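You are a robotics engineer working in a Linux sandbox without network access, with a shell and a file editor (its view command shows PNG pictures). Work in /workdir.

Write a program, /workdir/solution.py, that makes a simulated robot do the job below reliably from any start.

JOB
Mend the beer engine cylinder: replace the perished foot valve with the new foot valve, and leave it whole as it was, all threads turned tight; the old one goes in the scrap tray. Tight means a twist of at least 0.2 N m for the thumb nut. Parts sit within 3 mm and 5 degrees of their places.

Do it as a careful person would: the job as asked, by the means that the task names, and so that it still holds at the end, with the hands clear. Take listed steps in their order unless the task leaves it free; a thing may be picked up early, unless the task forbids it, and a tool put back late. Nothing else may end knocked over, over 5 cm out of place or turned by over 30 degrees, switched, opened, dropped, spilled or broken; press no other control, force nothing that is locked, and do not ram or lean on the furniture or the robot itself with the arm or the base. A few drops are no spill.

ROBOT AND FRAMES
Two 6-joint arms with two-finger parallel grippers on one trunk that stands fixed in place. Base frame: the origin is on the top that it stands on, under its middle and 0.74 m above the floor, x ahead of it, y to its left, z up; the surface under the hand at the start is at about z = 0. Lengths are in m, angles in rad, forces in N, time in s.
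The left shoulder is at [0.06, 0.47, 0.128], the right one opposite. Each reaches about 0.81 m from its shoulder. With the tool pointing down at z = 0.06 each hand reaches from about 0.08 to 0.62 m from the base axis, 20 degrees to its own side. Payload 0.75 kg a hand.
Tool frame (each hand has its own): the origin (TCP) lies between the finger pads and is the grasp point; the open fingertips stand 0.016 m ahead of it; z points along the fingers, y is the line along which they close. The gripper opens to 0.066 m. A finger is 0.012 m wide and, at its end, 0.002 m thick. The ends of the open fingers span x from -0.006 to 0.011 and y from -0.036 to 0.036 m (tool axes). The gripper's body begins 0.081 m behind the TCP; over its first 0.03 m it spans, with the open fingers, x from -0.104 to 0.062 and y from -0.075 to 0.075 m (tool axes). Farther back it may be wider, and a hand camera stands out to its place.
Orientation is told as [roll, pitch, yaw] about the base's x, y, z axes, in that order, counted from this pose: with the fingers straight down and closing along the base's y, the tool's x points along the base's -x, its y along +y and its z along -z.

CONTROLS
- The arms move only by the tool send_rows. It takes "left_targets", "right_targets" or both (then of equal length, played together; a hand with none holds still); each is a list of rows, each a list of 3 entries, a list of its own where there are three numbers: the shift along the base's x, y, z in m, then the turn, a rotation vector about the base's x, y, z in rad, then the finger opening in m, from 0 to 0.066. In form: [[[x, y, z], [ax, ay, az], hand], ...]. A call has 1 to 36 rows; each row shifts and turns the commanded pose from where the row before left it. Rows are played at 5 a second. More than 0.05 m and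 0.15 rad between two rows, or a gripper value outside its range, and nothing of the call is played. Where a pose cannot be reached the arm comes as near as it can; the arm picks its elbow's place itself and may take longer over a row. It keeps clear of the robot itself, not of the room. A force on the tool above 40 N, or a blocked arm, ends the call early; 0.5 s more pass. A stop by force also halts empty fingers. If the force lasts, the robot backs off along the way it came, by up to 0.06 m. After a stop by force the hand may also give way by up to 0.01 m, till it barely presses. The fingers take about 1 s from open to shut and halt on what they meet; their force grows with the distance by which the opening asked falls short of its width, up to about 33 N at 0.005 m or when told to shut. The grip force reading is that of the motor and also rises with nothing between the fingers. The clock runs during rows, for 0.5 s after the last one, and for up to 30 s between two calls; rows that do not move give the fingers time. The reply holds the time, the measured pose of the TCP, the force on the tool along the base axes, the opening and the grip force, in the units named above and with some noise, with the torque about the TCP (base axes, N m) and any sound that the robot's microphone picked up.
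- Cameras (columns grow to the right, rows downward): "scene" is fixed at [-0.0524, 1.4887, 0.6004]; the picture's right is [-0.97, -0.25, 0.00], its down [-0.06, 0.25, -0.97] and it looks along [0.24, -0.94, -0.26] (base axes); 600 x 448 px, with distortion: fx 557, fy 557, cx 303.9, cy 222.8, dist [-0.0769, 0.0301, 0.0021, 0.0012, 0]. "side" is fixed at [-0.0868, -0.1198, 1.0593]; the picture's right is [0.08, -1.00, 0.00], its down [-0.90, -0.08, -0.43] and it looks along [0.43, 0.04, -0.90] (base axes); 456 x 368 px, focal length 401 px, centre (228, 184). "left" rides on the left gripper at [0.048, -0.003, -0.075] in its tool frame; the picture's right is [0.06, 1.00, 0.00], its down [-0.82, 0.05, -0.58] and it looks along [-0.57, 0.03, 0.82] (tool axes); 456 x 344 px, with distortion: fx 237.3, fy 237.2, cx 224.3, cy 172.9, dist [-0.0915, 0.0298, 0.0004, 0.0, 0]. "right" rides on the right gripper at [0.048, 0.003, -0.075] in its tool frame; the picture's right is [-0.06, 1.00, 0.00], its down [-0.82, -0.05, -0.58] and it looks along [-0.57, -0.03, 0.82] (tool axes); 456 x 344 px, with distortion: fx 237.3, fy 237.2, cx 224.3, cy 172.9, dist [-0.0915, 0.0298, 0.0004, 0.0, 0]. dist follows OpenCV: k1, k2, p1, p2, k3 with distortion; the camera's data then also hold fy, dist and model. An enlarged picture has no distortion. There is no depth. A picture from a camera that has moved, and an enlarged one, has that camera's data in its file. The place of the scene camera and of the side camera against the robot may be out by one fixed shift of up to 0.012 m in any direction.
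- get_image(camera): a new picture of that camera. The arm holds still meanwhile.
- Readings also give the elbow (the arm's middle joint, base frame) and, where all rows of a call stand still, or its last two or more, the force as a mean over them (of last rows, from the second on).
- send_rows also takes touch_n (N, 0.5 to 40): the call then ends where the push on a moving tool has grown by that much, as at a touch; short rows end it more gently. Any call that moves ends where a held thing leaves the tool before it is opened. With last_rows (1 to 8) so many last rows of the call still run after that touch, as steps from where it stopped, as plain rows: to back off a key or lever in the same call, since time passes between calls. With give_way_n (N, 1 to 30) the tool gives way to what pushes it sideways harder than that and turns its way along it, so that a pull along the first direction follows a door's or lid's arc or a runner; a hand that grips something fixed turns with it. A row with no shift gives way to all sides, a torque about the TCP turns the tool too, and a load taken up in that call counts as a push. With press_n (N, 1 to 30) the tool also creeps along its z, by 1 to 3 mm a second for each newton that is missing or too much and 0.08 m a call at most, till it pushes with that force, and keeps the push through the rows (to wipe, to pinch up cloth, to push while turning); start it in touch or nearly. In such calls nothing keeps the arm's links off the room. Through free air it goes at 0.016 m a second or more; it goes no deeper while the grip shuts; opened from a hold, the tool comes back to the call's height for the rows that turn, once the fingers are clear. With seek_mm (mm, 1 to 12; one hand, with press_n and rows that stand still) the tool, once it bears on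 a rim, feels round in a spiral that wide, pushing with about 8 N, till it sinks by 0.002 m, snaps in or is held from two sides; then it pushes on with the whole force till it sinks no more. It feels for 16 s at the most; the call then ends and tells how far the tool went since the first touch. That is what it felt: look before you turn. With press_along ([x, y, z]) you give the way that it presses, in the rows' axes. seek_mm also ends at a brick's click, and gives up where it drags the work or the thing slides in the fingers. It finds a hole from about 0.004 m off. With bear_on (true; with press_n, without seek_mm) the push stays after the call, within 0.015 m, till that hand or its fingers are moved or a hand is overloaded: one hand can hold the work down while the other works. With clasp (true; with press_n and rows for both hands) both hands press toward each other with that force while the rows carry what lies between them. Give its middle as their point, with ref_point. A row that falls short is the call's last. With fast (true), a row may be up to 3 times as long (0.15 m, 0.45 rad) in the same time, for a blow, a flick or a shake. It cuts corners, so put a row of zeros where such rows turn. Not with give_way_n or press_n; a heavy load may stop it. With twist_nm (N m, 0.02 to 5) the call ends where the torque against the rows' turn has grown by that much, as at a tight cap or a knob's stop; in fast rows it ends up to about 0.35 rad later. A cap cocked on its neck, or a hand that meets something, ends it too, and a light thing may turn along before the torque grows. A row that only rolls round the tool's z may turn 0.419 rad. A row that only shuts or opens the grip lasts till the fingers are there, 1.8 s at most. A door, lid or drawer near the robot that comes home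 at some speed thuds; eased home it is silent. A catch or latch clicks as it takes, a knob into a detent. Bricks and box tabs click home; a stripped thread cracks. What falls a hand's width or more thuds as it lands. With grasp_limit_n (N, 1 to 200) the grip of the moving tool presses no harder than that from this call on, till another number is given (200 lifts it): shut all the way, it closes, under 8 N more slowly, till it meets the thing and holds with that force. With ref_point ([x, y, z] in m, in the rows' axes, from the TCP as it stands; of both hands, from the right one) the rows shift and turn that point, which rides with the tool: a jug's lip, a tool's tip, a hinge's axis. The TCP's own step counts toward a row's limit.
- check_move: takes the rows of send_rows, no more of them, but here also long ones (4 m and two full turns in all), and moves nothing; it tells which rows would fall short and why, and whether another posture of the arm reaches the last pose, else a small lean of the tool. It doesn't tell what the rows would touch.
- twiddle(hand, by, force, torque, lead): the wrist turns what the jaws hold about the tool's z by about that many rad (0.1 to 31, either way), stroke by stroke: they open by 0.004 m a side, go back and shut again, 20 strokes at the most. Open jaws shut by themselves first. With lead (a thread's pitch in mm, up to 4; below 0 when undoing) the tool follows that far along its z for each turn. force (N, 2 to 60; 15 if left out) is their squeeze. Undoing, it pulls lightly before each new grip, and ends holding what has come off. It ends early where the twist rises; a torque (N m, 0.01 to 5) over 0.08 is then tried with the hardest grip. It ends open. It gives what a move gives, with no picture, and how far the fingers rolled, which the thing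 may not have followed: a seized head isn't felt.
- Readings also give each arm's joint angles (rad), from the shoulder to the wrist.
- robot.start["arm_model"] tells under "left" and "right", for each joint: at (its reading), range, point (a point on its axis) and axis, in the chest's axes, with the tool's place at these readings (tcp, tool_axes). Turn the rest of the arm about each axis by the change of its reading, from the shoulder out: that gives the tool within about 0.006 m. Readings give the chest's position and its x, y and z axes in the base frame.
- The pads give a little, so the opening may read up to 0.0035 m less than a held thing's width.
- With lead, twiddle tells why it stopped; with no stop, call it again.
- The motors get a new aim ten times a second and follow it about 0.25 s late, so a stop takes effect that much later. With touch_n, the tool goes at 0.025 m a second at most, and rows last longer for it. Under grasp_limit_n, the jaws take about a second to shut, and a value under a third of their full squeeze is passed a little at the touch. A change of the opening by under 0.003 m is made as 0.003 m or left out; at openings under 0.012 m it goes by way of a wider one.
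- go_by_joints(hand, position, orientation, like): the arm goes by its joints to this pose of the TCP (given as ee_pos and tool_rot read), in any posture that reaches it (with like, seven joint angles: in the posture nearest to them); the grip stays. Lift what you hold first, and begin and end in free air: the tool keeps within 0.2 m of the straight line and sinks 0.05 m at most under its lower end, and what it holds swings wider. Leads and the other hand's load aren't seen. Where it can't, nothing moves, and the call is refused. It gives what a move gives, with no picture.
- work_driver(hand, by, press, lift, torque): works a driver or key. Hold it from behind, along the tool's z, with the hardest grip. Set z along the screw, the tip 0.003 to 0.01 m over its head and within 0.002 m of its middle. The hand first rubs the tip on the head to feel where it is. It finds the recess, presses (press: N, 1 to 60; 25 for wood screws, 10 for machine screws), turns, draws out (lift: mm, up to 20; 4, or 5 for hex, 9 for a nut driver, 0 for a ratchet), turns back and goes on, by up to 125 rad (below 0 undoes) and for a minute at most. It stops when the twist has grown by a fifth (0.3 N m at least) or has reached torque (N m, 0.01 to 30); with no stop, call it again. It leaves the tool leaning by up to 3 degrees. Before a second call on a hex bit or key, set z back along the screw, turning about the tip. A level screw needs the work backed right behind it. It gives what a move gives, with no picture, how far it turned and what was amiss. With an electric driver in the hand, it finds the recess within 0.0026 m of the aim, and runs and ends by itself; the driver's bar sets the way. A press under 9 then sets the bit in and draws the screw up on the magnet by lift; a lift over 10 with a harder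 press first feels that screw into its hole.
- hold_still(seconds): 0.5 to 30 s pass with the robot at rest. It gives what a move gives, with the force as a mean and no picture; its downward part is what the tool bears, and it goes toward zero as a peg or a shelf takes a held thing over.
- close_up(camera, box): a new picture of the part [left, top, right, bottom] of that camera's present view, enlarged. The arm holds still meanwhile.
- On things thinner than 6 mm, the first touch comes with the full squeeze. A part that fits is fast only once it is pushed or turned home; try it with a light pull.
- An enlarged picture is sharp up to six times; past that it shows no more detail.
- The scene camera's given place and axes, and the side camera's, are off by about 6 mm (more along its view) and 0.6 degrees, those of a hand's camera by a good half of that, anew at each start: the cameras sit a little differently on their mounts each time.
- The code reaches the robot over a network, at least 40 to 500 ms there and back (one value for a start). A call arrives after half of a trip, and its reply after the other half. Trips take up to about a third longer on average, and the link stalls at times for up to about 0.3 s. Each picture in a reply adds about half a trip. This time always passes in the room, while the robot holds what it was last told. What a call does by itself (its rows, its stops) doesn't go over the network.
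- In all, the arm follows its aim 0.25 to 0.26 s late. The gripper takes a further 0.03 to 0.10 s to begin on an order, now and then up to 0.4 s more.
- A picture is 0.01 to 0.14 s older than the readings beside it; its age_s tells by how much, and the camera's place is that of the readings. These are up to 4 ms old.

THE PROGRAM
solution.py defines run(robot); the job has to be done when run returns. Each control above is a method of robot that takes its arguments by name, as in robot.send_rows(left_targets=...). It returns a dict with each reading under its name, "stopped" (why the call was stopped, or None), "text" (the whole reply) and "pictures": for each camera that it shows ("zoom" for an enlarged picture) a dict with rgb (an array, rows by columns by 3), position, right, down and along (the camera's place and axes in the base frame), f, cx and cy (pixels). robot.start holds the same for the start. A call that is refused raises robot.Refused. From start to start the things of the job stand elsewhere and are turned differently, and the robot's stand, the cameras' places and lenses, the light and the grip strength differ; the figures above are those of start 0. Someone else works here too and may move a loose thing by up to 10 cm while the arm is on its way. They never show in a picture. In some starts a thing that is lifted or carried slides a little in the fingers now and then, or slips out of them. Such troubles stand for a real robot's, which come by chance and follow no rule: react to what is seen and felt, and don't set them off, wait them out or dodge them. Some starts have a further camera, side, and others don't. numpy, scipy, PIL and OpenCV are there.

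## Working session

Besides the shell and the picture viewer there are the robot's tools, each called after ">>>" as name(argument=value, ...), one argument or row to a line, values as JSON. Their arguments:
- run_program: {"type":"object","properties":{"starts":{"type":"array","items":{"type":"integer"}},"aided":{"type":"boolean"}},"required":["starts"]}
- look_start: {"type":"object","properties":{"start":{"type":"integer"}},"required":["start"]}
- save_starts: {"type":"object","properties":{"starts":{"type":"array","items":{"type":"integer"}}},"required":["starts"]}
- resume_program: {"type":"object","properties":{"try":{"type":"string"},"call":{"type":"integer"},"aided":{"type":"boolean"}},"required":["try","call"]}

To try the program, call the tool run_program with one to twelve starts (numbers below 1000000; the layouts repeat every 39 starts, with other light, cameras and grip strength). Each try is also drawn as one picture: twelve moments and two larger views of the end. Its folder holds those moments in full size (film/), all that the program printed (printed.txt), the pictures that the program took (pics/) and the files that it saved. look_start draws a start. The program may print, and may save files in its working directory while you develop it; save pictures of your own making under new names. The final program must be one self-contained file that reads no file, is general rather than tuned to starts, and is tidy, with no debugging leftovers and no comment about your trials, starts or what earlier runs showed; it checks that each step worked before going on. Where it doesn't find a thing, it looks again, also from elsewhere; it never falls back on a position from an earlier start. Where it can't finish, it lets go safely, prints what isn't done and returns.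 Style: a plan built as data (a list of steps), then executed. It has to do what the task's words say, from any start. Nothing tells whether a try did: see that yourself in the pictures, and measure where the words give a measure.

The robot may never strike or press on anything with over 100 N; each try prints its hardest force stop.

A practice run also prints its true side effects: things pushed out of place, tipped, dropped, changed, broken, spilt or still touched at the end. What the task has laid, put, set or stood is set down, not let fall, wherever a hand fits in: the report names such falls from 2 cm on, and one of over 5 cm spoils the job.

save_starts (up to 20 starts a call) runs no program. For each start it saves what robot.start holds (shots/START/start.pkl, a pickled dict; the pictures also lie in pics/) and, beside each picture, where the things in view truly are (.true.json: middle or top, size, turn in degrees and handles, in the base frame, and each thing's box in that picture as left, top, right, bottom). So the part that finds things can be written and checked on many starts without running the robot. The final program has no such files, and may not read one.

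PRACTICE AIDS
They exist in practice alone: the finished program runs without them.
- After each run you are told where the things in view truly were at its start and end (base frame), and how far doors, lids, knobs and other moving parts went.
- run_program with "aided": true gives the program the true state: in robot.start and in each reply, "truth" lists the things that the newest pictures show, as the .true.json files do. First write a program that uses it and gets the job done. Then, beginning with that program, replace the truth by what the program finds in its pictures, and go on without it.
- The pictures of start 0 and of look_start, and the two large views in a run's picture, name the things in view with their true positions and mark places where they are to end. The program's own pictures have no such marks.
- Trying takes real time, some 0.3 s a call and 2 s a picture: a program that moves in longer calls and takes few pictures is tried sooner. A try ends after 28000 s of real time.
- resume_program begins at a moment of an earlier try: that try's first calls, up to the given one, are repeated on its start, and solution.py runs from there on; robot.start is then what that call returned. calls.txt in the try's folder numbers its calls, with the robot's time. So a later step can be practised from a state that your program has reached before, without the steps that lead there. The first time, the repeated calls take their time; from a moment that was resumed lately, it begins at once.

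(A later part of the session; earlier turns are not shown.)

```bash
cd /workdir && sed -n 145,212p src/c_parts.py; cat src/g_sight.py
```

```text
CAGE = Part([Round(0.028, 0, 0.0058, "tb"), Round(0.0242, 0.0058, 0.0107, "tb"), Round(0.0196, 0.0107, 0.0246),
             Round(0.018, 0.0246, 0.026, "t")],
            tilts=(0, 114, 180), tip=0.016, width=0.039, yaw=-57, lean=2, seat_spins=(0, -66, 114, 180),
            gates={0.052: "base", 0.038: "base"}, girth=(0.003, 0.056), sway=25)
BARREL = Part([Round(0.028, 0, 0.115, "tbsi", bore=0.025)], tilts=(0, 90),
              tip=0.086, width=0.056, gates={0.045: "cage"}, girth=(0.062, 0.056), sway=5)
PISTON = Part([Round(0.0245, 0, 0.0076), Round(0.0245, 0.0076, 0.0164, "ts"), Round(0.0245, 0.0164, 0.0227, "ts"),
               Round(0.005, 0.0227, 0.1507, "s"), Round(0.0036, 0.1507, 0.152, "t")],
              tilts=(0, 98), tip=0.106, width=0.01, lean=5, gates={0.155: "barrel"}, girth=(0.04, 0.01), sway=12)
COVER = Part([Round(0.024, 0, 0.006, ""), block(0.029, 0.063, 0.006, 0.016),
              Round(0.0126, 0.016, 0.032, "tsi", bore=0.0058)]
             + [hole(0.0038, 0.016, (0, y)) for y in (-ROD_Y, ROD_Y)]
             + [Round(0.0047, 0.016, 0.02, "t", at=(x, 0)) for x in (-0.0206, 0.0206)],
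             yaws=ALL_ROUND[:12], tip=0.007, width=0.058, spins=(0, 180),
             gates={0.212: "piston", 0.171: "base", 0.155: "base"}, girth=(0.011, 0.058), knob=(0.027, 0.025))
NUT = Part([Round(0.007, 0, 0.004), hole(0.0045, 0), Round(0.0125, 0.004, 0.014, "tbsi", bore=0.0036)],
           tilts=(0, 36, 90, 180), tip=0.0035, width=0.024, aside=0.0005, gates={ROD_TOP: "base"}, girth=(0.009, 0.024), sway=15)

KINDS = {
    "base": BASE, "old valve": Part(**VALVE), "new valve": Part(tint=BLUE, **VALVE), "cage": CAGE, "barrel": BARREL,
    "piston": PISTON, "cover": COVER, "left nut": NUT, "right nut": NUT,
    "tray": Kind([block(0.052, 0.037, 0, 0.004)] + [block(0.0015, 0.038, 0, 0.026, at=(x, 0)) for x in (-0.0535, 0.0535)]
                 + [block(0.053, 0.0015, 0, 0.026, at=(0, y)) for y in (-0.0385, 0.0385)],
                 RED, outline=[tray_outline()], yaws=ALL_ROUND[:12], share=0.38, count=32),
    "rack": Kind([block(0.02, 0.05, 0, 0.024)] + [hole(0.0043, 0.024, (0, y)) for y in (-0.025, 0.025)],
                 beside=Round(0.075, 0, 0).ring(0.075, 0.01, 0.02)[0] * (0.7, 1, 1), yaws=ALL_ROUND[:12], share=0.38),
    "leaflet": Kind([Convex([(x, y, z) for y in (-0.213, 0.213) for x, z in ((-0.0965, 0), (0.052, 0.266), (0.0965, 0))],
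                            [(0, 3), (3, 4), (1, 4)])],
                    PAPER, rim_of_leaflet(0.012), rim_of_leaflet(-0.012), yaws=range(-24, 25, 4), share=0.46, count=30),
    "arm's foot": Kind([Round(0.115, 0, 0.025), Round(0.07, 0.025, 0.1)]),
    "mast": Kind([Round(0.055, 0, 0.07), Round(0.025, 0.07, 0.6)]),
}
SEATS = {
    "old valve": standing(0, 0, 0.018), "new valve": standing(0, 0, 0.018), "cage": standing(0, 0, 0.034),
    "barrel": standing(0, 0, 0.04), "piston": standing(0, 0, 0.06), "cover": standing(0, 0, 0.149),
    "left nut": standing(0, ROD_Y, 0.165), "right nut": standing(0, -ROD_Y, 0.165),
}
OUTSIDE = ["barrel", "piston", "cover", "left nut", "right nut"]
CYLINDER = Kind(BASE.solids + [Placed(solid, SEATS[name]) for name in OUTSIDE for solid in KINDS[name].solids], BRASS,
                skin([Round(0.011, 0.175, 0.179, at=(0, y)) for y in (-ROD_Y, 0, ROD_Y)], 0.003),
                patch=0.011, yaws=range(-90, 90, 10))


def wide_for(width):
    """The opening at which the fingers pass over a thing."""
    return min(max(width + 0.018, 0.04), OPEN)


def fingers(opening, margin=0.0):
    """Both fingers in the tool's axes; with a margin, a cover for all of them up to the gripper's body."""
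    corners = np.array([(x, y, TIP_Z) for y in (-0.0001, 0.0016) for x in (0.0088, -0.0013)]
                       + [(x, y, -0.041) for y in (0.0053, 0.0267) for x in (0.0202, -0.0203)])
    if margin:
        corners = np.vstack([corners, [(x, y, z) for x in (-0.026, 0.024) for y in (0.005, 0.03) for z in (-0.05, -0.07)]])
        corners = corners + margin * np.c_[np.sign(corners[:, 0]), np.tile([-1, -1, 1, 1], 4), np.ones(16)]
    return [Convex((corners + (0, opening / 2, 0)) * (1, side, 1), [(0, 1), (0, 2), (1, 5), (2, 6)]) for side in (-1, 1)]


@lru_cache
def hand_points(opening):
    """Points all over the fingers, the gripper's body and its cameras, in the tool's axes."""
    plate = [(x, side * y, z) for x, y in ((0.015, 0.076), (-0.0235, 0.076), (-0.0362, 0.015), (0.02, 0.012))
             for side in (-1, 1) for z in (-0.081, -0.11)]
    return skin(fingers(opening, 0.0005) + [
        Convex(plate), block(0.0265, 0.058, -0.125, -0.097), block(0.037, 0.024, -0.15, -0.1, at=(-0.067, 0)),
        block(0.02, 0.016, -0.1, -0.06, at=(0.044, 0)), Round(0.036, -0.225, -0.1)], 0.006)


# ---------------------------------------------------------------- looking

SIDES = ((0, 8), (65, 10), (-65, 10), (0, 24), (120, 0), (-120, 0), (0, -8))
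SWEEP = ((0.18, 0.2), (0.0, 0.2), (-0.14, 0.0), (-0.15, -0.12), (0.03, -0.15), (0.15, 0.0), (0.13, -0.22))


class Lookout:
    """Finds the things with the hand's camera, and keeps the arm's calibration."""

    def __init__(self, hand):
        self.hand, self.arm, self.bench = hand, hand.arm, hand.bench
        self.eye, self.wood = Eye(hand.arm), None
        self.landmark = CYLINDER.solids
        self.hopes = {name: np.ones(self.bench.bare.shape) for name in KINDS}

    def screens(self, camera, but=()):
        """All that may hide something from the camera, in its axes."""
        tool, hand = inv(self.eye.mount), self.hand
        bodies = [(fingers(self.arm.opening, 0.0007), tool)]
        if hand.held and hand.held not in but:
            bodies.append((hand.load, tool @ hand.hold))
        return bodies + [(KINDS[name].solids, inv(camera) @ T) for name, T in self.bench.things.items() if name not in but]

    def stand_off(self, target, turn, lean, distance=0.33):
        """Bring the camera to where it sees target from one side; returns whether the arm gets there."""
        T = pose(axes=tool_axes(self.arm.heading(target) + turn * DEG)) @ pitched(-lean * DEG)
        ahead = self.eye.mount[:3, 3] + distance * np.array([-np.sin(18 * DEG), 0, np.cos(18 * DEG)])
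        return self.hand.reach(self.hand.hover(pose(target - apply(T, ahead)) @ T, OPEN), None if self.hand.held else OPEN)

    def views(self, target, distance=0.3):
        """Stand off from target on one side after another."""
        return (True for turn, lean in SIDES if self.stand_off(target, turn, lean, distance))

    def sight(self, picture=None):
        """Correct the calibration by a sight of the cylinder's base; returns whether it was recognised."""
        cal, whole = self.arm.cal, self.landmark is CYLINDER.solids
        view, camera = picture or self.eye.picture(BASE.skin[::40], 25 if len(cal.sights) < 3 else 6)
        levers = cal.levers(self.arm.q)
        T, J = cal.expect(view.told, levers)
        others = self.screens(camera, self.bench.things if whole else ("base",))
        fit = locate(view, self.landmark, T, J @ cal.cov @ J.T + cal.wobble(T, 2), others)
        dev_fit("sight", view, self.landmark, T, fit, others, inv(self.eye.mount))  #D
        if fit.share < 0.5 or fit.count < 40:
            return False
        cal.sights.append((view.told, levers, fit))
        cal.solve()
        return True

    def sight_fingers(self):
        """Correct the camera's place on the hand by a sight of the fingertips against bare wood."""
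        arm, cal = self.arm, self.arm.cal
        arm.grip(0.035)
        view, _ = self.eye.picture(apply(arm.tool, [(0.01, y, z) for y in (-0.026, 0.026) for z in (TIP_Z, -0.012)]), 15)
        T = inv(self.eye.mount)
        A = adjoint(inv(T))
        fit = locate(view, fingers(arm.opening), T, A @ cal.cov[cal.MOUNT, cal.MOUNT] @ A.T + cal.wobble(T, 0.5))
        dev_fit("fingers", view, fingers(arm.opening), T, fit, ())  #D
        if fit.share < 0.5:
            return False
        cal.finger_sights.append((self.eye.nominal, fit))
        cal.solve()
        return True

    def find_cylinder(self):
        """Look over the bench from high up, and make the cylinder's base the origin."""
        arm, cal = self.arm, self.arm.cal
        for heading, lean in ((-55, 10), (-25, 10), (-85, 10), (-55, 25), (-55, -3)):
            arm.go(standing(*arm.waist[:2], 0.33, heading * DEG) @ pose((0.22, 0, 0), TOOL_DOWN) @ pitched(-lean * DEG))
            view, camera = self.eye.picture()
            self.wood = np.median(view.tint[:view.height // 4], (0, 1)) if self.wood is None else self.wood
            mask, shown = view.likeness(self.wood, CYLINDER.tint), ~view.covered(self.screens(camera))
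            for T in likely_poses(view, camera, mask, shown, CYLINDER, grid(camera[:3, 3], 0.45, 0.005).reshape(-1, 3), 5):
                cal.guess = T
                if self.sight((view, camera)):
                    return
                cal.guess = np.eye(4)
        raise Trouble("the cylinder was not found")

    def has_tint(self, view, kind, T, others):
        """Whether a thing that is known by its tint shows it, at T in the camera's axes."""
        if kind.tint is None:
            return True
        marks = apply(T, kind.marks)
        pixels = view.project(marks[~hidden(marks, np.zeros(3), others)])
        return sample(view.likeness(self.wood, kind.tint), pixels).sum() > 0.15 * view.inside(pixels).sum()

    def fit(self, name, guesses, picture=None, shift=0.003, turn=2.0):
        """Fit a thing at the best of some guesses and note its pose; returns whether it was recognised."""
        kind, searching = KINDS[name], len(guesses) > 1
        view, camera = picture or self.eye.picture(np.vstack([apply(T, kind.skin[::11]) for T in guesses]), max(12, 2400 * shift))
        others = self.screens(camera, (name,))
        edges = view.tinted(self.wood, kind.tint) if kind.outline else view

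        def near(T):
            lift, lean = (0.004, 5 * DEG if tilt_of(T) > 0.2 else DEG) if isinstance(kind, Part) else (0.00005, 0.01 * DEG)
            spread = doubt(T, pose(apply(T, kind.marks.mean(0))), (shift, shift, lift), (lean, lean, turn * DEG))
            return locate(edges, kind.outline or kind.solids, inv(camera) @ T, spread, others, 1 if searching else 3)

        def merit(fit):
            T = camera @ fit.T
            if fit.count < kind.count or searching and self.bench.mistaken(name, T, camera[:3, 3]):
                return 0.0
            return fit.least - 15 * max(self.bench.sunk(name, T) - 0.004, 0)

        fits = [near(T) for T in guesses]
        for keep in (5, 2) if searching else (1,):
            fits = sorted(fits, key=merit)[-keep:]
            fits += [near(camera @ fit.T) for fit in fits if merit(fit) < kind.share + 0.1]
        fit = max(fits, key=lambda fit: (max(merit(fit) - kind.share, 0) * fit.count, merit(fit)))
        dev_fit(name, view, kind.outline or kind.solids, inv(camera) @ guesses[0], fit, others, camera=camera)  #D
        if merit(fit) < kind.share + 0.1 * searching or not self.has_tint(view, kind, fit.T, others):
            return False
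        T = camera @ fit.T
        back = (camera - T)[:3, 3]
        self.bench.note(name, pose(back / back[2] * max(self.bench.sunk(name, T) - 0.0015, 0)) @ T)
        return True

    def glance(self, wanted=(), around=(0, 0), half=0.45):
        """Take in all that the camera sees: the wanted things, if they are in view, and where the wood is bare."""
        view, camera = self.eye.picture()
        for name in wanted:
            kind, hope = KINDS[name], self.hopes[name]
            mask, shown = view.likeness(self.wood, kind.tint), ~view.covered(self.screens(camera))
            places = grid(around, half, max(0.003, kind.radius / 25)).reshape(-1, 3)
            places = places[np.linalg.norm(places - self.arm.waist, axis=1) < 0.72]
            for T in likely_poses(view, camera, mask, shown, kind, places, 3, lambda some: hope[self.bench.cells(some)]):
                spot = apply(T, kind.marks.mean(0)) * (1, 1, 0)
                guesses = [pose(spot - apply(rest, kind.marks.mean(0)) * (1, 1, 0)) @ rest for rest in kind.rests]
                if self.fit(name, guesses, (view, camera) if kind.radius > 0.1 else None, 0.006, 6):
                    break
                if not kind.tint:
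                    hope[np.linalg.norm(self.bench.floor - spot, axis=-1) < 0.016] *= 0.5
        self.bench.scan(view, camera, self.wood, view.covered(self.screens(camera)))
        dev_glance(self, view, camera)  #D

    def missing(self, names):
        return [name for name in names if name not in self.bench.things]

    def overviews(self):
        """Stand off from one stretch of the bench after another, and again from other sides."""
        return (True for first, (x, y) in product(range(4), SWEEP)
                if any(self.stand_off(np.array([x, y, 0]), turn, lean + 6, 0.36) for turn, lean in SIDES[first:]))

    def sweep(self, needed):
        """Look over the bench till the needed things are found."""
        for looks, _ in enumerate(self.overviews(), 1):
            self.glance(self.missing(needed))
            if looks >= 5 and not self.missing(needed):
                return
        raise Trouble("not found: " + ", ".join(self.missing(needed)))

    def searches(self, name, last):
        """Look for a thing step by step: at its seat, toppled where it last was, round about, then all over the bench."""
        kind, seated = KINDS[name], by_seat(name, last, 0.03)
        place = apply(last, kind.middle) * (1, 1, 0)
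        ledges = [ledge for ledge in self.bench.ledges() if np.hypot(*(ledge - place)[:2]) < 0.09 and kind.radius < 0.03]
        for _ in self.views(place + UP * min(last[2, 3], ROD_TOP) / 2 * (np.hypot(*place[:2]) < 0.1)):
            for guesses in kind.perches(SEATS[name]) if seated else ():
                yield self.fit(name, guesses, None, 0.004, 6)
            yield self.fit(name, [pose((last - rest)[:3, 3] * (1, 1, 0)) @ rest for rest in kind.rests], None, 0.005, 6)
            yield self.glance([name], place, 0.3)
            for ledge in () if kind.tall else ledges:
                yield self.fit(name, [pose(ledge) @ rest for rest in kind.rests], None, 0.009, 6)
        for _ in self.overviews():
            yield self.glance([name])

    def borne_out(self, name):
        """Whether a thing that has just been found is also seen there from another side, if the arm reaches one."""
        T, seen = self.bench.things[name], []
        middle = apply(T, KINDS[name].middle)
        first = unit((self.arm.tool @ self.eye.mount)[:3, 3] - middle)
        for _ in self.views(middle):
            if unit((self.arm.tool @ self.eye.mount)[:3, 3] - middle) @ first < np.cos(15 * DEG):
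                seen.append(self.fit(name, [T]))
                if seen[-1] or len(seen) > 3:
                    break
        return any(seen) or not seen

    def find(self, name):
        """Find a thing that is not where it was; the likeliest places are those that were bare and are not yet tried."""
        self.bench.forget(name)
        self.hopes[name] = np.where(distance_to(self.bench.bare) < 0.005, 1.0, 0.5)
        log(f"   find {name}")  #D
        if DEV.get('nf'): raise Trouble("dev: no more searching")  #D
        for _ in self.searches(name, self.bench.last[name]):
            T = self.bench.things.get(name)
            if T is not None and (KINDS[name].tint or by_seat(name, T) or self.borne_out(name)):
                return
            self.bench.forget(name)
        raise Trouble(f"the {name} was not found")

    def confirm(self, name):
        """Look whether a thing is where it was; if it isn't, find it. Returns whether it was there."""
        T = self.bench.things[name]
        if not self.fit(name, [T]):
            self.find(name)
            alike = [self.bench.things[name] @ spin(angle * DEG) for angle in KINDS[name].spins]
            self.bench.note(name, max(alike, key=lambda found: found[:3, 0] @ T[:3, 0]))
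        return close(T, self.bench.things[name], 0.008, 0.2)

    def tray_is_empty(self):
        """Whether the scrap tray's floor is red all over."""
        floor = grid((0, 0), 0.05, 0.001)[:, 16:-16].reshape(-1, 3) + UP * 0.004
        floor = apply(self.bench.things["tray"], floor)
        view, camera = self.eye.picture(floor)
        seen = apply(inv(camera), floor)
        pixels = view.project(seen[~hidden(seen, np.zeros(3), self.screens(camera, ("old valve",)))])
        redness = (sample(view.tint, pixels[view.inside(pixels)]) - self.wood) @ RED / np.dot(RED, RED)
        log("   not red", (redness < 0.35).sum(), len(redness))  #D
        return (redness < 0.35).sum() < 20

    def regard_load(self):
        """Measure how the held part sits in the fingers, in which it may have slid or swung; returns whether that is seen."""
        hand, part, mount = self.hand, KINDS[self.hand.held], self.eye.mount
        view, camera = self.eye.picture(apply(self.arm.tool @ hand.hold, part.skin[::7]), 16)
        others, down = self.screens(camera, (hand.held, *self.bench.things)), -self.arm.tool[2, :3]
        pads, fits = pose(PADS), []
        for swings in ((0,), (-4, 4, -9, 9, -15, 15)):
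            for drop, swing in [(drop, swing) for drop in (0, 0.003, 0.006, 0.009) for swing in swings]:
                guess = pose(down * drop) @ pads @ pitched(swing * DEG) @ inv(pads) @ hand.hold
                spread = doubt(guess, pads, (0.0012, 0.0005, 0.001), np.array([0.5, 0.5 if part.soft else 1.2, 1]) * DEG)
                fit = locate(view, hand.load, inv(mount) @ guess, spread, others, 1)
                fits.append((fit.share - 5 * drop - 0.06 * bool(swing), len(fits), fit))
            merit, _, fit = max(fits)
            if merit > 0.5:
                break
        dev_fit("held", view, hand.load, inv(mount) @ hand.hold, fit, others, camera=mount)  #D
        log("     ", np.round([f[0] for f in fits[:10]], 2))  #D
        if fit.share > 0.38:
            hand.hold = mount @ fit.T
        return fit.share > 0.38
```

```bash
cd /workdir && cat src/h_work.py | head -c 29500
```

```text
# ---------------------------------------------------------------- the work

SWING = 2.8
FREE_NUT = 0.171
TIGHT = 0.3
OFF_NUT = NUT.width + 0.01
PECKS = [(0, 0)] + [0.00055 * np.sqrt(k) * np.array([np.cos(2.4 * k), np.sin(2.4 * k)]) for k in range(16)]


class Grip(NamedTuple):
    """A way to take a part: its pose on the bench and in the tool, its width there, and the opening to come with."""

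    place: np.ndarray
    hold: np.ndarray
    width: float
    opening: float


class Fitter:
    """The steps of the job; each may be begun again after a trouble."""

    def __init__(self, robot):
        self.arm, self.bench = Arm(robot), Bench()
        self.hand = Hand(self.arm, self.bench)
        self.look = Lookout(self.hand)

    def survey(self):
        """Find the cylinder, calibrate the arm on it, and find the other things."""
        arm, bench, look = self.arm, self.bench, self.look
        if not arm.cal.sights:
            look.find_cylinder()
        bench.note("base", np.eye(4))
        for name in ["old valve", "cage"] + OUTSIDE:
            bench.note(name, SEATS[name])
        sights = 0
        for turn, lean in SIDES:
            bench.note("arm's foot", pose(arm.waist))
            bench.note("mast", inv(arm.cal.base))
            if sights < 4 and look.stand_off(UP * 0.05, turn, lean, 0.34):
                sights += look.sight()
        if sights < 3:
            raise Trouble("the cylinder was not made out from enough sides")
        look.sweep(["leaflet", "tray", "new valve"])
        look.find("tray")
        if not any(look.sight_fingers() for _ in look.views(self.clear_place("cage"), 0.25)):
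            raise Trouble("the fingers were not made out")

    def clear_place(self, name, elbow_room=0.0):
        """A place to stand a part, which has just been seen to be free."""
        seen, overviews = [], self.look.overviews()
        for _ in range(16):
            place = self.bench.free_place(name, self.arm.waist, elbow_room)
            if place is not None:
                if any(np.linalg.norm(place - other) < 0.05 for other in seen):
                    return place
                seen.append(place)
            if any(overviews if place is None else self.look.views(place)):
                self.look.glance()
        raise Trouble(f"there is no free place for the {name}")

    def best_grip(self, name, grips, least=CELL):
        """Of grips with one opening, each with its penalty, the one that is easiest to get at, or None."""
        bench = self.bench
        beside = [other for other in bench.things if other == name or bench.on_cylinder(name) and bench.on_cylinder(other)]
        options = [(grip.place @ inv(grip.hold), penalty, grip) for grip, penalty in grips]
        return self.hand.choose(options, grips[0][0].opening, beside, least) if grips else None

    def proper_grip(self, name):
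        """The grip on an upright part with which it can be seated, if possible facing as it did; or None."""
        part, T = KINDS[name], self.bench.things[name]
        if tilt_of(T) > UPRIGHT:
            return None
        seated = self.bench.on_cylinder(name)
        poses = [standing(*T[:3, 3], angle * DEG + (0 if seated else yaw_of(T)))
                 for angle in (part.seat_spins if seated else part.spins)]
        return self.best_grip(name, [(Grip(T, part.hold, part.width, wide_for(part.width)), 0.6 * (k > 0))
                                     for k, T in enumerate(poses)])

    def slanted_grips(self, name, width, frames, opening):
        """Grips across a part in any pose, with penalties; the best let it be set down the most upright."""
        hand, part, T = self.hand, KINDS[name], self.bench.things[name]
        level, grips = 0.002 - part.depth(T) if part.depth(T) < -0.002 else 0.0, []
        for frame, slant, flip in product(frames, np.arange(0, 360, 6) * DEG, (0, np.pi)):
            tool = T @ frame @ pitched(slant) @ pose(axes=tool_axes(flip)) @ pose(-PADS - (0.003, 0, 0))
            if tilt_of(tool) > np.pi - MOST_LEAN and (lift := hand.off_bench(tool, opening, level)) < 0.004:
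                for lift in (lift, 0.005):
                    hold = inv(raised(tool, lift)) @ T
                    rest = part.rest_for(hold)
                    lean = np.pi - min(tilt_of(tool), tilt_of(rest @ inv(hold)))
                    if lean < MOST_LEAN + DEG and hand.off_bench(rest @ inv(hold), opening) < 0.006:
                        askew = abs(tool[2, 1]) + abs(hold[1, 2]) * np.hypot(*hold[1, :2])
                        grips.append((Grip(T, hold, width, opening), 2 * lean + 3 * tilt_of(rest) + 3 * askew + 300 * lift))
        return grips

    def any_grip(self, name):
        """A grip on a part as it lies, or None; where there is little room, the fingers open no wider than they must."""
        spans = KINDS[name].spans(self.bench.things[name])
        for wide, (width, frames) in product((True, False), spans):
            opening, least = (wide_for(width), CELL) if wide else (min(width + 0.008, OPEN), CELL / 4)
            if grip := self.best_grip(name, self.slanted_grips(name, width, frames, opening), least):
                return grip
        return None

    def take(self, name, grip_for):
        """Grip a part and lift it clear; grip_for gives the way to do so from where it is."""
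        arm, bench, hand, look = self.arm, self.bench, self.hand, self.look
        for _ in range(4):
            grip = grip_for(name)
            if grip is None:
                raise Trouble(f"the hand has no room at the {name}")
            T, hold, width, opening = grip
            bench.note(name, T)
            above = hand.hover(T @ inv(hold), wide_for(width), 0.02)
            hand.travel(above, wide_for(width))
            if bench.on_cylinder(name):
                look.sight()
            if look.confirm(name):
                break
        else:
            raise Trouble(f"the {name} does not stay where it is seen")
        if not close(arm.tool, above, 0.015, 0.1):
            hand.travel(above, wide_for(width))
        arm.asked = opening
        goal = bench.things[name] @ inv(hold)
        goal = raised(goal, hand.off_bench(goal, opening))
        arm.descend(goal)
        dev_show(self, "grip at", goal)  #D
        hand.shut(name, width)
        arm.go(raised(arm.tool, 0.015), 0.03, touching=True)
        hand.rise()

    def set_down(self, places, opening):
        """Set the held part down in the best of some poses, each with its penalty."""
        hand, name, options = self.hand, self.hand.held, []
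        for T, penalty in places:
            short = hand.off_bench(T @ inv(hand.hold), opening)
            if short < 0.012:
                options.append((raised(T, short) @ inv(hand.hold), penalty + 100 * short, raised(T, short)))
        T = hand.choose(options, opening)
        if T is None:
            raise Trouble(f"the hand has no room to set the {name} down")
        hand.travel(hand.hover(T @ inv(hand.hold), opening, 0.02))
        hold = hand.hold
        if self.look.regard_load() and tilt_of(inv(hold) @ hand.hold) > 8 * DEG:
            raise Trouble(f"the {name} has swung in the fingers")
        self.lower(T)
        hand.let_go(opening)
        hand.rise()

    def lower(self, T):
        """Bring the held part straight down till it just bears on what is under it at T."""
        arm, goal = self.arm, self.hand.tool_for(T)
        if arm.tool[2, 3] > goal[2, 3] + 0.012:
            arm.plumb(raised(goal, 0.007), 0.06)
        arm.go(goal, 0.015, touching=True)
        for _ in range(5):
            height = arm.tool[2, 3]
            dev_show(self, "lowered", goal)  #D
            arm.rows([np.r_[0, 0, -0.0012, 0, 0, 0]])
            if height - arm.tool[2, 3] < 0.0005:
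                break
        dev_show(self, "bears", goal)  #D

    def put_by(self, place):
        """Set the held part down on the bench, as upright as the grip allows, and look how it has come to rest."""
        name = self.hand.held
        rest, outward = KINDS[name].rest_for(self.hand.hold), unit(place - self.arm.waist)
        poses = [standing(*place, angle * DEG) @ rest for angle in ALL_ROUND]
        self.set_down([(T, T[:3, 2] @ outward) for T in poses], wide_for(self.hand.width))
        self.look.confirm(name)

    def fingertip_on(self, name, way):
        """The tool's pose with the shut fingertips on a part's top, behind its middle for a shift this way; or None."""
        bench, options = self.bench, []
        points = apply(bench.things[name], KINDS[name].skin)
        rim = points[(points @ (UP - 0.15 * unit(way))).argmax()]
        for side, lean, yaw in product(ALL_ROUND[::2], (5, 18, 30, 45), ALL_ROUND[::2]):
            tool = spin(side * DEG) @ pitched(lean * DEG) @ pose(axes=tool_axes(yaw * DEG))
            tips = apply(tool, hand_points(0.0))
            for inset in (0.003, 0.007):
                T = pose(rim + inset * unit(way) - tips[tips[:, 2].argmin()]) @ tool
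                if bench.room(self.hand.points(pose(way) @ T, 0.0), (name,)):
                    options.append((T, lean / 15 + 600 * inset, T))
        return self.hand.choose(options, 0.0, (name,), CELL / 4)

    def slide_out(self, name):
        """Draw a part out of a tight corner, under the shut fingertips."""
        for way in self.bench.ways_out(name, 0.05):
            if (T := self.fingertip_on(name, way)) is not None:
                break
        else:
            raise Trouble(f"no fingertip gets at the {name}")
        self.hand.travel(self.hand.hover(T, 0.0, 0.02), 0.0)
        self.arm.descend(raised(T, 0.003))
        dev_show(self, f"slide {mm(way)}", T)  #D
        self.arm.rows([np.zeros(6)] * 4 + [np.r_[way / 20, 0, 0, 0]] * 20, press_n=2, press_along=[0, 0, -1])
        dev_show(self, "slid", T)  #D
        self.bench.note(name, pose(way / 2) @ self.bench.things[name])
        self.look.find(name)

    def take_anyhow(self, name):
        """Pick a part up as it lies, minding the rack, which a leaning hand could meet."""
        part, bench = KINDS[name], self.bench
        place = apply(bench.things[name], part.middle) * (1, 1, 0)
        if "rack" not in bench.things and any(self.look.views(place)):
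            self.look.glance(["rack"], place, 0.22)
        for _ in range(3):
            if self.any_grip(name):
                break
            self.slide_out(name)
        self.take(name, self.any_grip)

    def stand_up(self, name):
        """Have a part stand where the hand has room for the proper grip; one that lies is turned up in stages."""
        for _ in range(8):
            if self.proper_grip(name):
                return
            place = self.clear_place(name, 0.05)
            self.take_anyhow(name)
            self.put_by(place)
        raise Trouble(f"the {name} does not stand")

    def fetch(self, name):
        """Take a part in the proper grip."""
        self.stand_up(name)
        self.take(name, self.proper_grip)

    def park(self, name):
        """Have a part stand on the bench, out of the way of the work."""
        self.stand_up(name)
        if np.hypot(*self.bench.things[name][:2, 3]) < 0.08 + 0.05 * KINDS[name].tall:
            place = self.clear_place(name)
            self.fetch(name)
            self.put_by(place)

    def in_tray(self, name):
        """Look whether a part lies in the scrap tray."""
        bench, look = self.bench, self.look
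        loose = self.hand.held != name and not bench.on_cylinder(name)
        expected = loose and bench.in_tray(name)
        for _ in look.views(bench.things["tray"][:3, 3]):
            look.confirm("tray")
            if not expected:
                break
            if not look.tray_is_empty():
                return True
        if loose:
            look.confirm(name)
        return loose and bench.in_tray(name)

    def scrap(self, name):
        """Have a part lie in the scrap tray."""
        hand, part = self.hand, KINDS[name]
        if self.in_tray(name):
            return
        if self.proper_grip(name):
            self.fetch(name)
        else:
            self.take_anyhow(name)
        self.in_tray(name)
        tray = self.bench.things["tray"]
        tools = [(spin(self.arm.heading(tray[:3, 3])) @ pitched(-lean * DEG) @ pose(axes=tool_axes(yaw * DEG)), lean / 8)
                 for lean in (0, 12, 24) for yaw in ALL_ROUND[::2]]
        self.set_down([(pose(apply(tray, (x, 0, 0.004))) @ part.resting(tool @ hand.hold), penalty + 40 * abs(x))
                       for x in (0, 0.02, -0.02) for tool, penalty in tools], hand.width + 0.012)
        if not self.in_tray(name):
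            raise Trouble(f"the {name} is not in the tray")

    def check_load(self):
        if not self.look.regard_load():
            raise Trouble(f"the {self.hand.held} was not made out in the fingers")

    def enter(self, T, gate, host):
        """Feed the held part, upright as at T, into a close fit; where it stays on the rim, try beside."""
        arm, hand = self.arm, self.hand
        top = self.bench.things[host]
        centre = T[:2, 3] + 0.5 * apply(top, UP * (gate - top[2, 3]))[:2]
        for attempt, aside in enumerate(PECKS):
            above = pose((*(centre + aside), gate + 0.003), T[:3, :3])
            arm.plumb(hand.tool_for(raised(above, 0.001)), 0.02 if attempt else 0.06)
            if attempt % 6 == 2 or (not attempt and gate == max(KINDS[hand.held].gates)):
                self.look.regard_load()
                self.look.sight()
            goal, foot = hand.tool_for(above), hand.hold[:3, 3]
            arm.settle(goal, 0.0004, foot, 0.02)
            dev_show(self, f"gate {gate} try {attempt}", goal, foot)  #D
            for _ in range(4):
                height = apply(arm.tool, foot)[2]
                arm.go(raised(goal, height - above[2, 3] - 0.0035), 0.01, touching=True)
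                dev_show(self, "  in?", goal, foot)  #D
                if apply(arm.tool, foot)[2] < gate - 0.0025:
                    return
                if height < gate + 0.0015 and apply(arm.tool, foot)[2] > height - 0.001:
                    break
        raise Trouble(f"the {hand.held} does not go in")

    def seat(self, name):
        """Put a part in its place on the cylinder."""
        bench, hand, part = self.bench, self.hand, KINDS[name]
        self.fetch(name)
        seats = [(SEATS[name] @ spin(angle * DEG), 2.0 * bool(angle)) for angle in part.seat_spins]
        T = hand.choose([(hand.tool_for(T), penalty, T) for T, penalty in seats], wide_for(part.width),
                        [n for n in bench.things if bench.on_cylinder(n)])
        if T is None:
            raise Trouble(f"the hand has no room at the {name}'s seat")
        hand.travel(hand.hover(hand.tool_for(T), wide_for(part.width)))
        self.check_load()
        for gate, host in part.gates.items():
            self.enter(T, gate, host)
        self.lower(T)
        hand.let_go(wide_for(part.width))
        hand.rise()
        self.look.sight()
        self.look.confirm(name)
        self.check_seat(name)

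    def check_seat(self, name, most_tilt=3 * DEG):
        T = self.bench.things[name]
        if not by_seat(name, T, 0.0028) or T[2, 3] > SEATS[name][2, 3] + 0.0025 or tilt_of(T) > most_tilt:
            raise Trouble(f"the {name} does not sit in its place")

    def wind(self, end):
        """Turn the open fingers to one end of the wrist's swing."""
        self.arm.roll(self.arm.q[5] - end)

    def nut_grip(self, T):
        """The tool's pose, at its present yaw, with a nut at T on its axis."""
        return pose(T[:3, 3] + UP * NUT.tip, tool_axes(tool_angles(self.arm.tool)[0])) @ pose((-NUT.aside, 0, -TIP_Z))

    def over_rod(self, name, opening=None):
        """Bring the hand over a nut's rod, ready for pure turns of the wrist."""
        place = SEATS[name][:3, 3] + UP * 0.03
        self.hand.travel(self.hand.hover(pose(place, tool_axes(self.arm.heading(place))), wide_for(NUT.width), 0.025), opening)
        self.arm.take_aim()

    def comes_up(self):
        """Pull lightly on what is in the fingers; returns whether it follows."""
        arm = self.arm
        height, force = arm.tool[2, 3], arm.reply["left_ft_force"][2]
        for _ in range(5):
            arm.rows([np.r_[UP * 0.004, 0, 0, 0]])
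            log("   pull", mm(arm.tool[2, 3] - height), arm.reply["left_ft_force"][2] - force)  #D
            if arm.reply["left_ft_force"][2] < force - 10:
                break
            if arm.tool[2, 3] > height + 0.003:
                return True
        return False

    def unscrew(self, name):
        """Spin a nut off its rod and stand it on the bench."""
        arm, bench, hand, look = self.arm, self.bench, self.hand, self.look
        if not bench.on_cylinder(name):
            return self.park(name)
        place = self.clear_place(name)
        self.over_rod(name, OFF_NUT)
        look.sight()
        look.landmark = BASE.solids
        look.confirm(name)
        for _ in range(14):
            self.wind(-SWING)
            T = bench.things[name]
            arm.descend(self.nut_grip(T), 0.001)
            hand.shut(name, NUT.width)
            arm.roll(-2 * SWING, 0.0015)
            dev_show(self, "stroke", self.nut_grip(T))  #D
            if T[2, 3] > FREE_NUT - 0.0015 and self.comes_up():
                return self.put_by(place)
            hand.let_go(OFF_NUT)
            bench.note(name, raised(T, min(PITCH * SWING / np.pi, FREE_NUT - T[2, 3])))
        raise Trouble(f"the {name} does not come off")

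    def start_nut(self, name):
        """Put a nut on its rod and turn it till the thread takes."""
        arm, hand = self.arm, self.hand
        if not self.on_rod(self.bench.things[name]):
            self.fetch(name)
            self.over_rod(name)
            self.wind(SWING)
            self.check_load()
            T = standing(*SEATS[name][:2, 3], FREE_NUT, yaw_of(arm.tool @ hand.hold))
            self.enter(T, ROD_TOP, "base")
            self.lower(T)
            arm.roll(2 * SWING, -PITCH, twist_nm=TIGHT)
            hand.let_go(OFF_NUT)

    def on_rod(self, T):
        return np.hypot(T[0, 3], abs(T[1, 3]) - ROD_Y) < 0.004 and 0.15 < T[2, 3] < ROD_TOP - 0.002

    def stroke(self, name, angle, rate=0.41):
        """Turn a nut down its rod, or up it by a negative angle; returns whether it came tight."""
        arm, T = self.arm, self.bench.things[name]
        self.wind(angle / 2)
        arm.descend(self.nut_grip(T), 0.001)
        self.hand.shut(name, NUT.width)
        tight = arm.roll(angle, -PITCH * angle / (2 * np.pi), rate, twist_nm=TIGHT if angle > 0 else 4 * TIGHT)
        dev_show(self, f"stroke {angle:.1f}", self.nut_grip(T))  #D
        tight = tight and by_seat(name, arm.tool @ self.hand.hold, 0.0065)
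        self.hand.let_go(OFF_NUT)
        self.bench.note(name, raised(T, -PITCH * (angle / 2 - arm.q[5]) / (2 * np.pi)))
        return tight

    def height_of(self, name):
        """Look how far a nut stands above its seat; endless if it is not on its rod."""
        self.over_rod(name, OFF_NUT)
        self.look.confirm(name)
        log("   height", name, mm((self.bench.things[name] - SEATS[name])[2, 3]), dev_truth("nut", "cover"))  #D
        return (self.bench.things[name] - SEATS[name])[2, 3] if self.on_rod(self.bench.things[name]) else np.inf

    def run_down(self, name):
        """Have a nut on its rod, all but touching the cover, which one tight nut alone would tip."""
        for _ in range(7):
            self.start_nut(name)
            height = self.height_of(name)
            if -0.0008 < height < 0.001:
                return
            if height < np.inf:
                angle = 2 * np.pi * (height - (0.0009 if height > 0.0025 else 0.0004)) / PITCH
                count = int(np.ceil(abs(angle) / (2 * SWING)))
                if any(self.stroke(name, angle / count) for _ in range(count)) and self.height_of(name) > 0.002:
                    self.stroke(name, -2 * SWING)
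                    raise Trouble(f"the {name} binds on its rod")
        raise Trouble(f"the {name} does not run down")

    def tighten(self, *nuts):
        """Turn the nuts by turns, a little at a time to keep the cover level, till each stays tight."""
        in_a_row = 0
        for name in nuts * 10:
            if abs(self.height_of(name)) > 0.002:
                in_a_row = 0
                for nut in sorted(nuts, key=self.height_of):
                    self.run_down(nut)
            else:
                in_a_row = in_a_row + 1 if self.stroke(name, 3.0, 0.1) else 0
            if in_a_row > len(nuts):
                return
        raise Trouble("the nuts do not come tight")

    def inspect(self):
        """Look whether the cylinder is whole as it was."""
        self.look.landmark = CYLINDER.solids
        if not any(self.look.sight() and self.look.fit("cover", [SEATS["cover"]]) for _ in self.look.views(UP * 0.08, 0.34)):
            raise Trouble("the cylinder does not look whole")
        self.check_seat("cover", 1.6 * DEG)

    def withdraw(self):
        """Leave the hand open and high above the bench, near the arm's foot."""
        heading = self.arm.heading(np.zeros(3)) + 30 * DEG
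        self.hand.travel(standing(*self.arm.waist[:2], 0.3, heading) @ pose((0.22, 0, 0), TOOL_DOWN), OPEN)

    def free_hand(self):
        """After a trouble: give up a part that has left the fingers or is fast on its rod, and set any other down."""
        arm, hand, name = self.arm, self.hand, self.hand.held
        if name:
            arm.grip(0)
            if arm.opening < hand.width / 2:
                log("   DROPPED", name, mm((arm.tool @ hand.hold)[:3, 3]))  #D
                hand.let_go(0.0)
                self.bench.forget(name)
            elif self.on_rod(arm.tool @ hand.hold):
                hand.let_go(wide_for(NUT.width))
        elif not arm.asked:
            arm.grip(min(arm.opening + 0.012, OPEN))
        hand.rise()
        if hand.held:
            self.put_by(self.clear_place(name, 0.05))

    def recover(self):
        """Get ready to begin a step again, and find what has been lost."""
        self.free_hand()
        for name in self.look.missing(self.bench.last):
            self.look.find(name)

    def give_up(self):
        """Set down what is in the hand, search no more, and take the hand clear."""
        self.bench.last = dict(self.bench.things)
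        self.free_hand()
        self.withdraw()
```

```bash
cd /workdir && cat src/h_work.py | tail -c +29400; cat src/i_plan.py; cat tmp/drop.py; cat tmp/mk.sh tmp/final.sh tmp/af.sh; ls tmp/*.sh; cat tmp/x2.py
```

```text
# ---------------------------------------------------------------- the plan

PLAN = [
    (Fitter.survey, (), "find the things"),
    (Fitter.stand_up, ("new valve",), "stand the new valve upright"),
    (Fitter.unscrew, ("left nut",), "take off the left nut"),
    (Fitter.unscrew, ("right nut",), "take off the right nut"),
    (Fitter.park, ("cover",), "take off the cover"),
    (Fitter.park, ("piston",), "take out the piston"),
    (Fitter.park, ("barrel",), "take off the barrel"),
    (Fitter.park, ("cage",), "take out the valve cage"),
    (Fitter.scrap, ("old valve",), "put the perished valve in the scrap tray"),
    (Fitter.seat, ("new valve",), "fit the new valve"),
    (Fitter.seat, ("cage",), "put back the valve cage"),
    (Fitter.seat, ("barrel",), "put back the barrel"),
    (Fitter.seat, ("piston",), "put back the piston"),
    (Fitter.seat, ("cover",), "put back the cover"),
    (Fitter.run_down, ("left nut",), "run the left nut down"),
    (Fitter.run_down, ("right nut",), "run the right nut down"),
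    (Fitter.tighten, ("right nut", "left nut"), "tighten the nuts"),
    (Fitter.inspect, (), "make sure that the cylinder is whole"),
    (Fitter.scrap, ("old valve",), "make sure that the perished valve is in the scrap tray"),
    (Fitter.withdraw, (), "take the hand clear"),
]
ATTEMPTS = 8


def carry_out(fitter, step, arguments, purpose):
    """Do one step, beginning it again after a trouble; returns whether it got done."""
    for attempt in range(ATTEMPTS):
        try:
            if attempt:
                fitter.recover()
            step(fitter, *arguments)
            return True
        except Trouble as trouble:
            print(f"Trouble while trying to {purpose}: {trouble}")
            dev_trouble(fitter, trouble)  #D
    return False


def run(robot):
    fitter, first = dev_begin(robot)  #D
    fitter = Fitter(robot)  #F
    for number, (step, arguments, purpose) in enumerate(PLAN):
        if number < first: continue  #D
        if dev_step(fitter, number, purpose): return  #D
        if not carry_out(fitter, step, arguments, purpose):
            carry_out(fitter, Fitter.give_up, (), "let go safely")
            print("Not done: " + "; ".join(purpose for _, _, purpose in PLAN[number:]))
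            return
    print("The cylinder is whole again with its new valve, and the old one is in the scrap tray.")
def arm_drops(f):
    rng=np.random.default_rng(int(abs(sum(DEV['start']['left_ee_pos']))*1e4)+SEED)
    todo={int(k):round(rng.uniform(0.15,0.95),2) for k in rng.choice(POOL,NDROPS,replace=False)}; log('START',todo); print('drops',todo); rows=f.arm.rows
    def dropping(steps,**o):
        if DEV['step'] in todo and f.hand.held and len(steps)>4 and any(x.name=='reach' for x in traceback.extract_stack()):
            n=max(1,int(len(steps)*todo.pop(DEV['step']))); a=f.arm; w=min(a.opening+0.012,OPEN)
            a.call('send_rows',left_targets=[[s[:3].tolist(),s[3:].tolist(),0.0 if i<n else w] for i,s in enumerate((steps+[np.zeros(6)]*3)[:n+3])])
            a.grip(0); log('INJECTED DROP',f.hand.held); raise Trouble('injected drop')
        return rows(steps,**o)
    f.arm.rows=dropping
_dev_step=dev_step
def dev_step(f,number,purpose):
    if 'step' not in DEV: arm_drops(f)
    DEV['step']=number
    return _dev_step(f,number,purpose)
# dev build: sh tmp/mk.sh 'python lines appended'
( cat src/*.py | grep -v '#F$'; cat tmp/dev.py; echo "$1"; [ -n "$2" ] && cat $2 ) > solution.py; python3 -m py_compile solution.py
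cat src/*.py | grep -v '#D$' | sed 's/  #F$//' > solution.py; python3 -m py_compile solution.py
# log after the Nth injected drop: sh tmp/af.sh RUN N LINES
awk -v n=$2 '/INJECTED/{k++} k>=n' runs/$1/log.txt | grep -v "glance\|_rack\|^      \[\|lowered" | head -${3:-20} | sed 's/  */ /g; s/\[ /[/g; s/ \]/]/g; s/ d \[.*\] at/ at/; s/ share//; s/(stopped.*one)//' | cut -c1-${4:-130}
tmp/af.sh
tmp/final.sh
tmp/lg.sh
tmp/lib.sh
tmp/mk.sh
tmp/tc.sh
RESUME=("041_start400",3); LAST=4
def h(f):
    f.bench.last=dict(f.bench.things); f.bench.note("right nut",pose((.0667,.0193,-.0006))); f.look.landmark=BASE.solids; f.arm.asked=OPEN; f.slide_out("right nut")
HOOKS={3:h}
```

```bash
cd /workdir && for s in 16 32; do echo == $s; cat runs/047_start$s/printed.txt | cut -c1-200; sh tmp/af.sh 047_start$s 1 40; done; ls runs/047_start16 | head -30
```

```text
== 16
drops {3: 0.45, 2: 0.58}
Trouble while trying to take off the left nut: injected drop
Trouble while trying to take off the left nut: the arm was stopped (stopped in row 1 (left hand): the force on the tool passed its limit at 42 N (the readings are from after the stop); the commanded p
Trouble while trying to take off the left nut: something is in the way of the hand
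Trouble while trying to take off the left nut: something is in the way of the hand
Trouble while trying to take off the left nut: something is in the way of the hand
Trouble while trying to take off the left nut: something is in the way of the hand
Trouble while trying to take off the left nut: something is in the way of the hand
Trouble while trying to take off the left nut: something is in the way of the hand
Not done: take off the left nut; take off the right nut; take off the cover; take out the piston; take off the barrel; take out the valve cage; put the perished valve in the scrap tray; fit the new va
INJECTED DROP left nut
TROUBLE injected drop t 167.8 call 98 at [-98.9 -18.6 136.6] ['unscrew:1928', 'put_by:1730', 'set_down:1703', 'travel:1305', 'reac
 DROPPED left nut [-99. -18.6 119.2]
 find left nut
 [033_left_nut] 0.08/0.07 n 136 at [-90.8 -16.3 3.] tilt 37.6 yaw 179.5
 [034_left_nut] 0.50/0.48 n 83 at [3.9 -316.5 15.5] tilt 90.8 yaw 6.2
 [036_left_nut] 0.25/0.10 n 147 at [-4.6 -316.9 13.6] tilt 89.9 yaw -161.0
 [037_left_nut] 0.17/0.15 n 143 at [4.4 -317.3 12.6] tilt 91.3 yaw 7.9
 [038_left_nut] 0.32/0.31 n 129 at [-78.6 4.5 17.2] tilt 29.3 yaw 31.4
 [039_left_nut] 0.33/0.32 n 116 at [-44. 22.1 15.8] tilt 91.6 yaw 0.4
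 [040_left_nut] 0.29/0.28 n 125 at [-137.6 -4.9 -1.7] tilt 33.1 yaw 60.3
 [041_left_nut] 0.26/0.25 n 123 at [-125.3 54.2 0.1] tilt 30.7 yaw -150.7
 [043_left_nut] 0.08/0.08 n 112 at [-99.5 -18.2 4.3] tilt 37.0 yaw -149.2
 [044_left_nut] 0.26/0.22 n 76 at [-382.7 -65. 16.9] tilt 179.6 yaw 179.9
 [045_left_nut] 0.30/0.30 n 82 at [-378.3 -174.4 9.3] tilt 94.6 yaw -61.3
 [046_left_nut] 0.65/0.33 n 93 at [65.6 -30.8 24.9] tilt 99.0 yaw 0.2
 [048_left_nut] 0.29/0.29 n 143 at [-69.4 -18.9 20.4] tilt 84.8 yaw 0.2
 [049_left_nut] 0.74/0.70 n 183 at [-240. 29.7 14.6] tilt 178.9 yaw 180.0
 [051_left_nut] 0.75/0.70 n 207 at [-239.4 25.7 12.5] tilt 178.9 yaw 180.0
 choose room 0.028 yaw -135.3 lean [30.7 -29.8] at [-246.1 19.1 13.3]
 choose room 0.028 yaw -135.3 lean [30.7 -29.8] at [-246.1 19.1 13.3]
 [057_left_nut] 0.57/0.53 n 419 at [-240.5 25.4 13.1] tilt 178.2 yaw 180.0
 STOP stopped in row 1 (left hand): the force on the tool passed its limit at 42 N (the readings are from after the stop); the com
TROUBLE the arm was stopped  t 275.0 call 144 at [-248. 17.2 15.6] ['unscrew:1914', 'park:1791', 'stand_up:1780', 'take_anyhow:177
 choose room 0.028 yaw -135.1 lean [31.1 -30.8] at [-247.2 18.7 13.]
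 choose room 0.028 yaw -135.1 lean [31.1 -30.8] at [-247.2 18.7 13.]
 [063_left_nut] 0.55/0.51 n 415 at [-240.7 25.8 11.7] tilt 178.6 yaw 180.0
TROUBLE something is in the way of the hand t 297.5 call 157 at [-248.5 18.6 15.5] ['unscrew:1914', 'park:1791', 'stand_up:1780', 
 via [133.6 206.5 63.]
 choose room 0.028 yaw -150.0 lean [21.6 -37.6] at [-249.1 20.9 13.]
 choose room 0.028 yaw -150.0 lean [21.6 -37.6] at [-249.1 20.9 13.]
 [070_left_nut] 0.60/0.57 n 421 at [-241. 25.9 12.7] tilt 178.3 yaw -180.0
TROUBLE something is in the way of the hand t 330.8 call 175 at [-249.3 21.2 16.5] ['unscrew:1914', 'park:1791', 'stand_up:1780', 
 via [134.4 210.7 63.]
 choose room 0.028 yaw -60.3 lean [34.7 20.8] at [-236.2 17.5 13.6]
 choose room 0.028 yaw -60.3 lean [34.7 20.8] at [-236.2 17.5 13.6]
 [077_left_nut] 0.61/0.59 n 412 at [-239.8 27.4 12.7] tilt 178.0 yaw -180.0
TROUBLE something is in the way of the hand t 363.8 call 192 at [-235.6 19.1 15.9] ['unscrew:1914', 'park:1791', 'stand_up:1780', 
 via [135. 214. 63.]
 choose room 0.028 yaw -45.0 lean [28.3 28.2] at [-232.9 20.5 13.3]
== 32
drops {3: 0.22, 2: 0.67}
Trouble while trying to take off the left nut: injected drop
Trouble while trying to take off the right nut: injected drop
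Trouble while trying to take off the right nut: something is in the way of the hand
Trouble while trying to take off the right nut: something is in the way of the hand
Trouble while trying to take off the right nut: something is in the way of the hand
Trouble while trying to take off the right nut: something is in the way of the hand
Trouble while trying to take off the right nut: something is in the way of the hand
Trouble while trying to take off the right nut: something is in the way of the hand
Trouble while trying to take off the right nut: something is in the way of the hand
Not done: take off the right nut; take off the cover; take out the piston; take off the barrel; take out the valve cage; put the perished valve in the scrap tray; fit the new valve; put back the valve
INJECTED DROP left nut
TROUBLE injected drop t 157.0 call 100 at [-109. 10.4 138.8] ['unscrew:1928', 'put_by:1730', 'set_down:1703', 'travel:1305', 'reac
 DROPPED left nut [-110.7 10.6 118.9]
 find left nut
 [032_left_nut] 0.76/0.72 n 137 at [-92.9 17.4 -0.9] tilt 1.1 yaw 0.1
 [033_left_nut] 0.66/0.62 n 135 at [-93.9 17.9 -1.3] tilt 0.5 yaw 0.1
 choose room 0.028 yaw -150.0 lean [12.3 -20.4] at [-100.1 14.2 16.1]
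 choose room 0.028 yaw -150.0 lean [12.3 -20.4] at [-100.1 14.2 16.1]
 [039_left_nut] 0.59/0.58 n 214 at [-92.5 18. -1.1] tilt 0.8 yaw 0.1
 grip at t=200 off [-0.4 -0.4 1.] [-0. -0.4 -0.] F [-0.8, -1.1, 4.2] Tz -0.06 o 42.6 q5 -0.97
 shut on left nut: 24.3
 choose room 0.028 yaw -149.9 lean [12.5 -21.4] at [-193.2 -7. 18.3]
 [040_held] 0.58/0.54 n 174 at [-1.6 0.1 19.2] tilt 155.7 yaw 32.4
 bears t=209 off [-0. 0.5 -1.4] [-0. -0.1 0.2] F [-0.5, 0.7, 4.6] Tz 0.01 o 24.3 q5 -0.76
 [041_left_nut] 0.57/0.54 n 203 at [-187.8 -3.4 -1.2] tilt 0.6 yaw 0.2
 choose room 0.028 yaw -89.8 lean [0. -0.] at [-187.8 -3.9 18.3]
STEP 3 take off the right nut t=211 call 137 cpu 43
 [043_sight] 0.82/0.71 n 123 d [-0.2 -0.2 0.4] [-0.1 -0. -0.] 
 [044_right_nut] 0.53/0.52 n 262 at [-0.4 -49.9 164.7] tilt 1.3 yaw 0.0
 shut on right nut: 23.9
 stroke t=231 off [0.6 0.9 0.1] [0.4 0.5 0.] F [-3.0, 5.3, 0.3] Tz -0.07 o 23.6 q5 2.81
 shut on right nut: 23.9
 stroke t=245 off [0.7 0.8 -1.] [0.1 0.2 0.] F [-0.8, 1.6, 5.7] Tz -0.05 o 23.9 q5 2.80
 shut on right nut: 24.3
 stroke t=256 off [0.7 0.6 0.9] [0.2 -0.5 0.] F [4.4, -4.8, 0.1] Tz -0.07 o 24.3 q5 2.82
 shut on right nut: 24.3
 stroke t=267 off [1.1 -0. 0.6] [0.3 0.1 -0.] F [-4.9, 5.6, 1.0] Tz -0.08 o 24.3 q5 2.81
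 shut on right nut: 24.3
 stroke t=278 off [0.7 1.1 1.1] [-0. -0.5 0.] F [2.7, -2.4, -0.4] Tz -0.08 o 24.3 q5 2.81
 shut on right nut: 23.9
 stroke t=291 off [0.7 0.5 0.2] [0. 0. 0.] F [-1.2, 1.1, 6.6] Tz -0.05 o 23.9 q5 2.81
 shut on right nut: 23.2
 stroke t=305 off [1. 0.7 0.4] [0.4 0.4 0.] F [-2.3, 3.3, 0.4] Tz 0.0 o 22.8 q5 2.80
 pull 3.8 -1.4
 choose room 0.028 yaw -47.9 lean [0.9 0.7] at [-138.8 -53.3 18.8]
 SOUND heard: thud
INJECTED DROP right nut
TROUBLE injected drop t 310.2 call 202 at [-43.8 -52.5 204.9] ['unscrew:1928', 'put_by:1730', 'set_down:1703', 'travel:1305', 'rea
 DROPPED right nut [-45. -53.9 186.2]
 find right nut
001_sight.jpg
001_sight.pkl
002_sight.jpg
002_sight.pkl
003_sight.jpg
003_sight.pkl
004_sight.jpg
004_sight.pkl
005_sight.jpg
005_sight.pkl
006_leaflet.jpg
006_leaflet.pkl
007_tray.jpg
007_tray.pkl
008_tray.jpg
008_tray.pkl
009_tray.jpg
009_tray.pkl
010_new_valve.jpg
010_new_valve.pkl
011_glance.jpg
011_glance.pkl
012_tray.jpg
012_tray.pkl
013_tray.jpg
013_tray.pkl
014_tray.jpg
014_tray.pkl
015_glance.jpg
015_glance.pkl
```

View /workdir/runs/047_start16/film.png

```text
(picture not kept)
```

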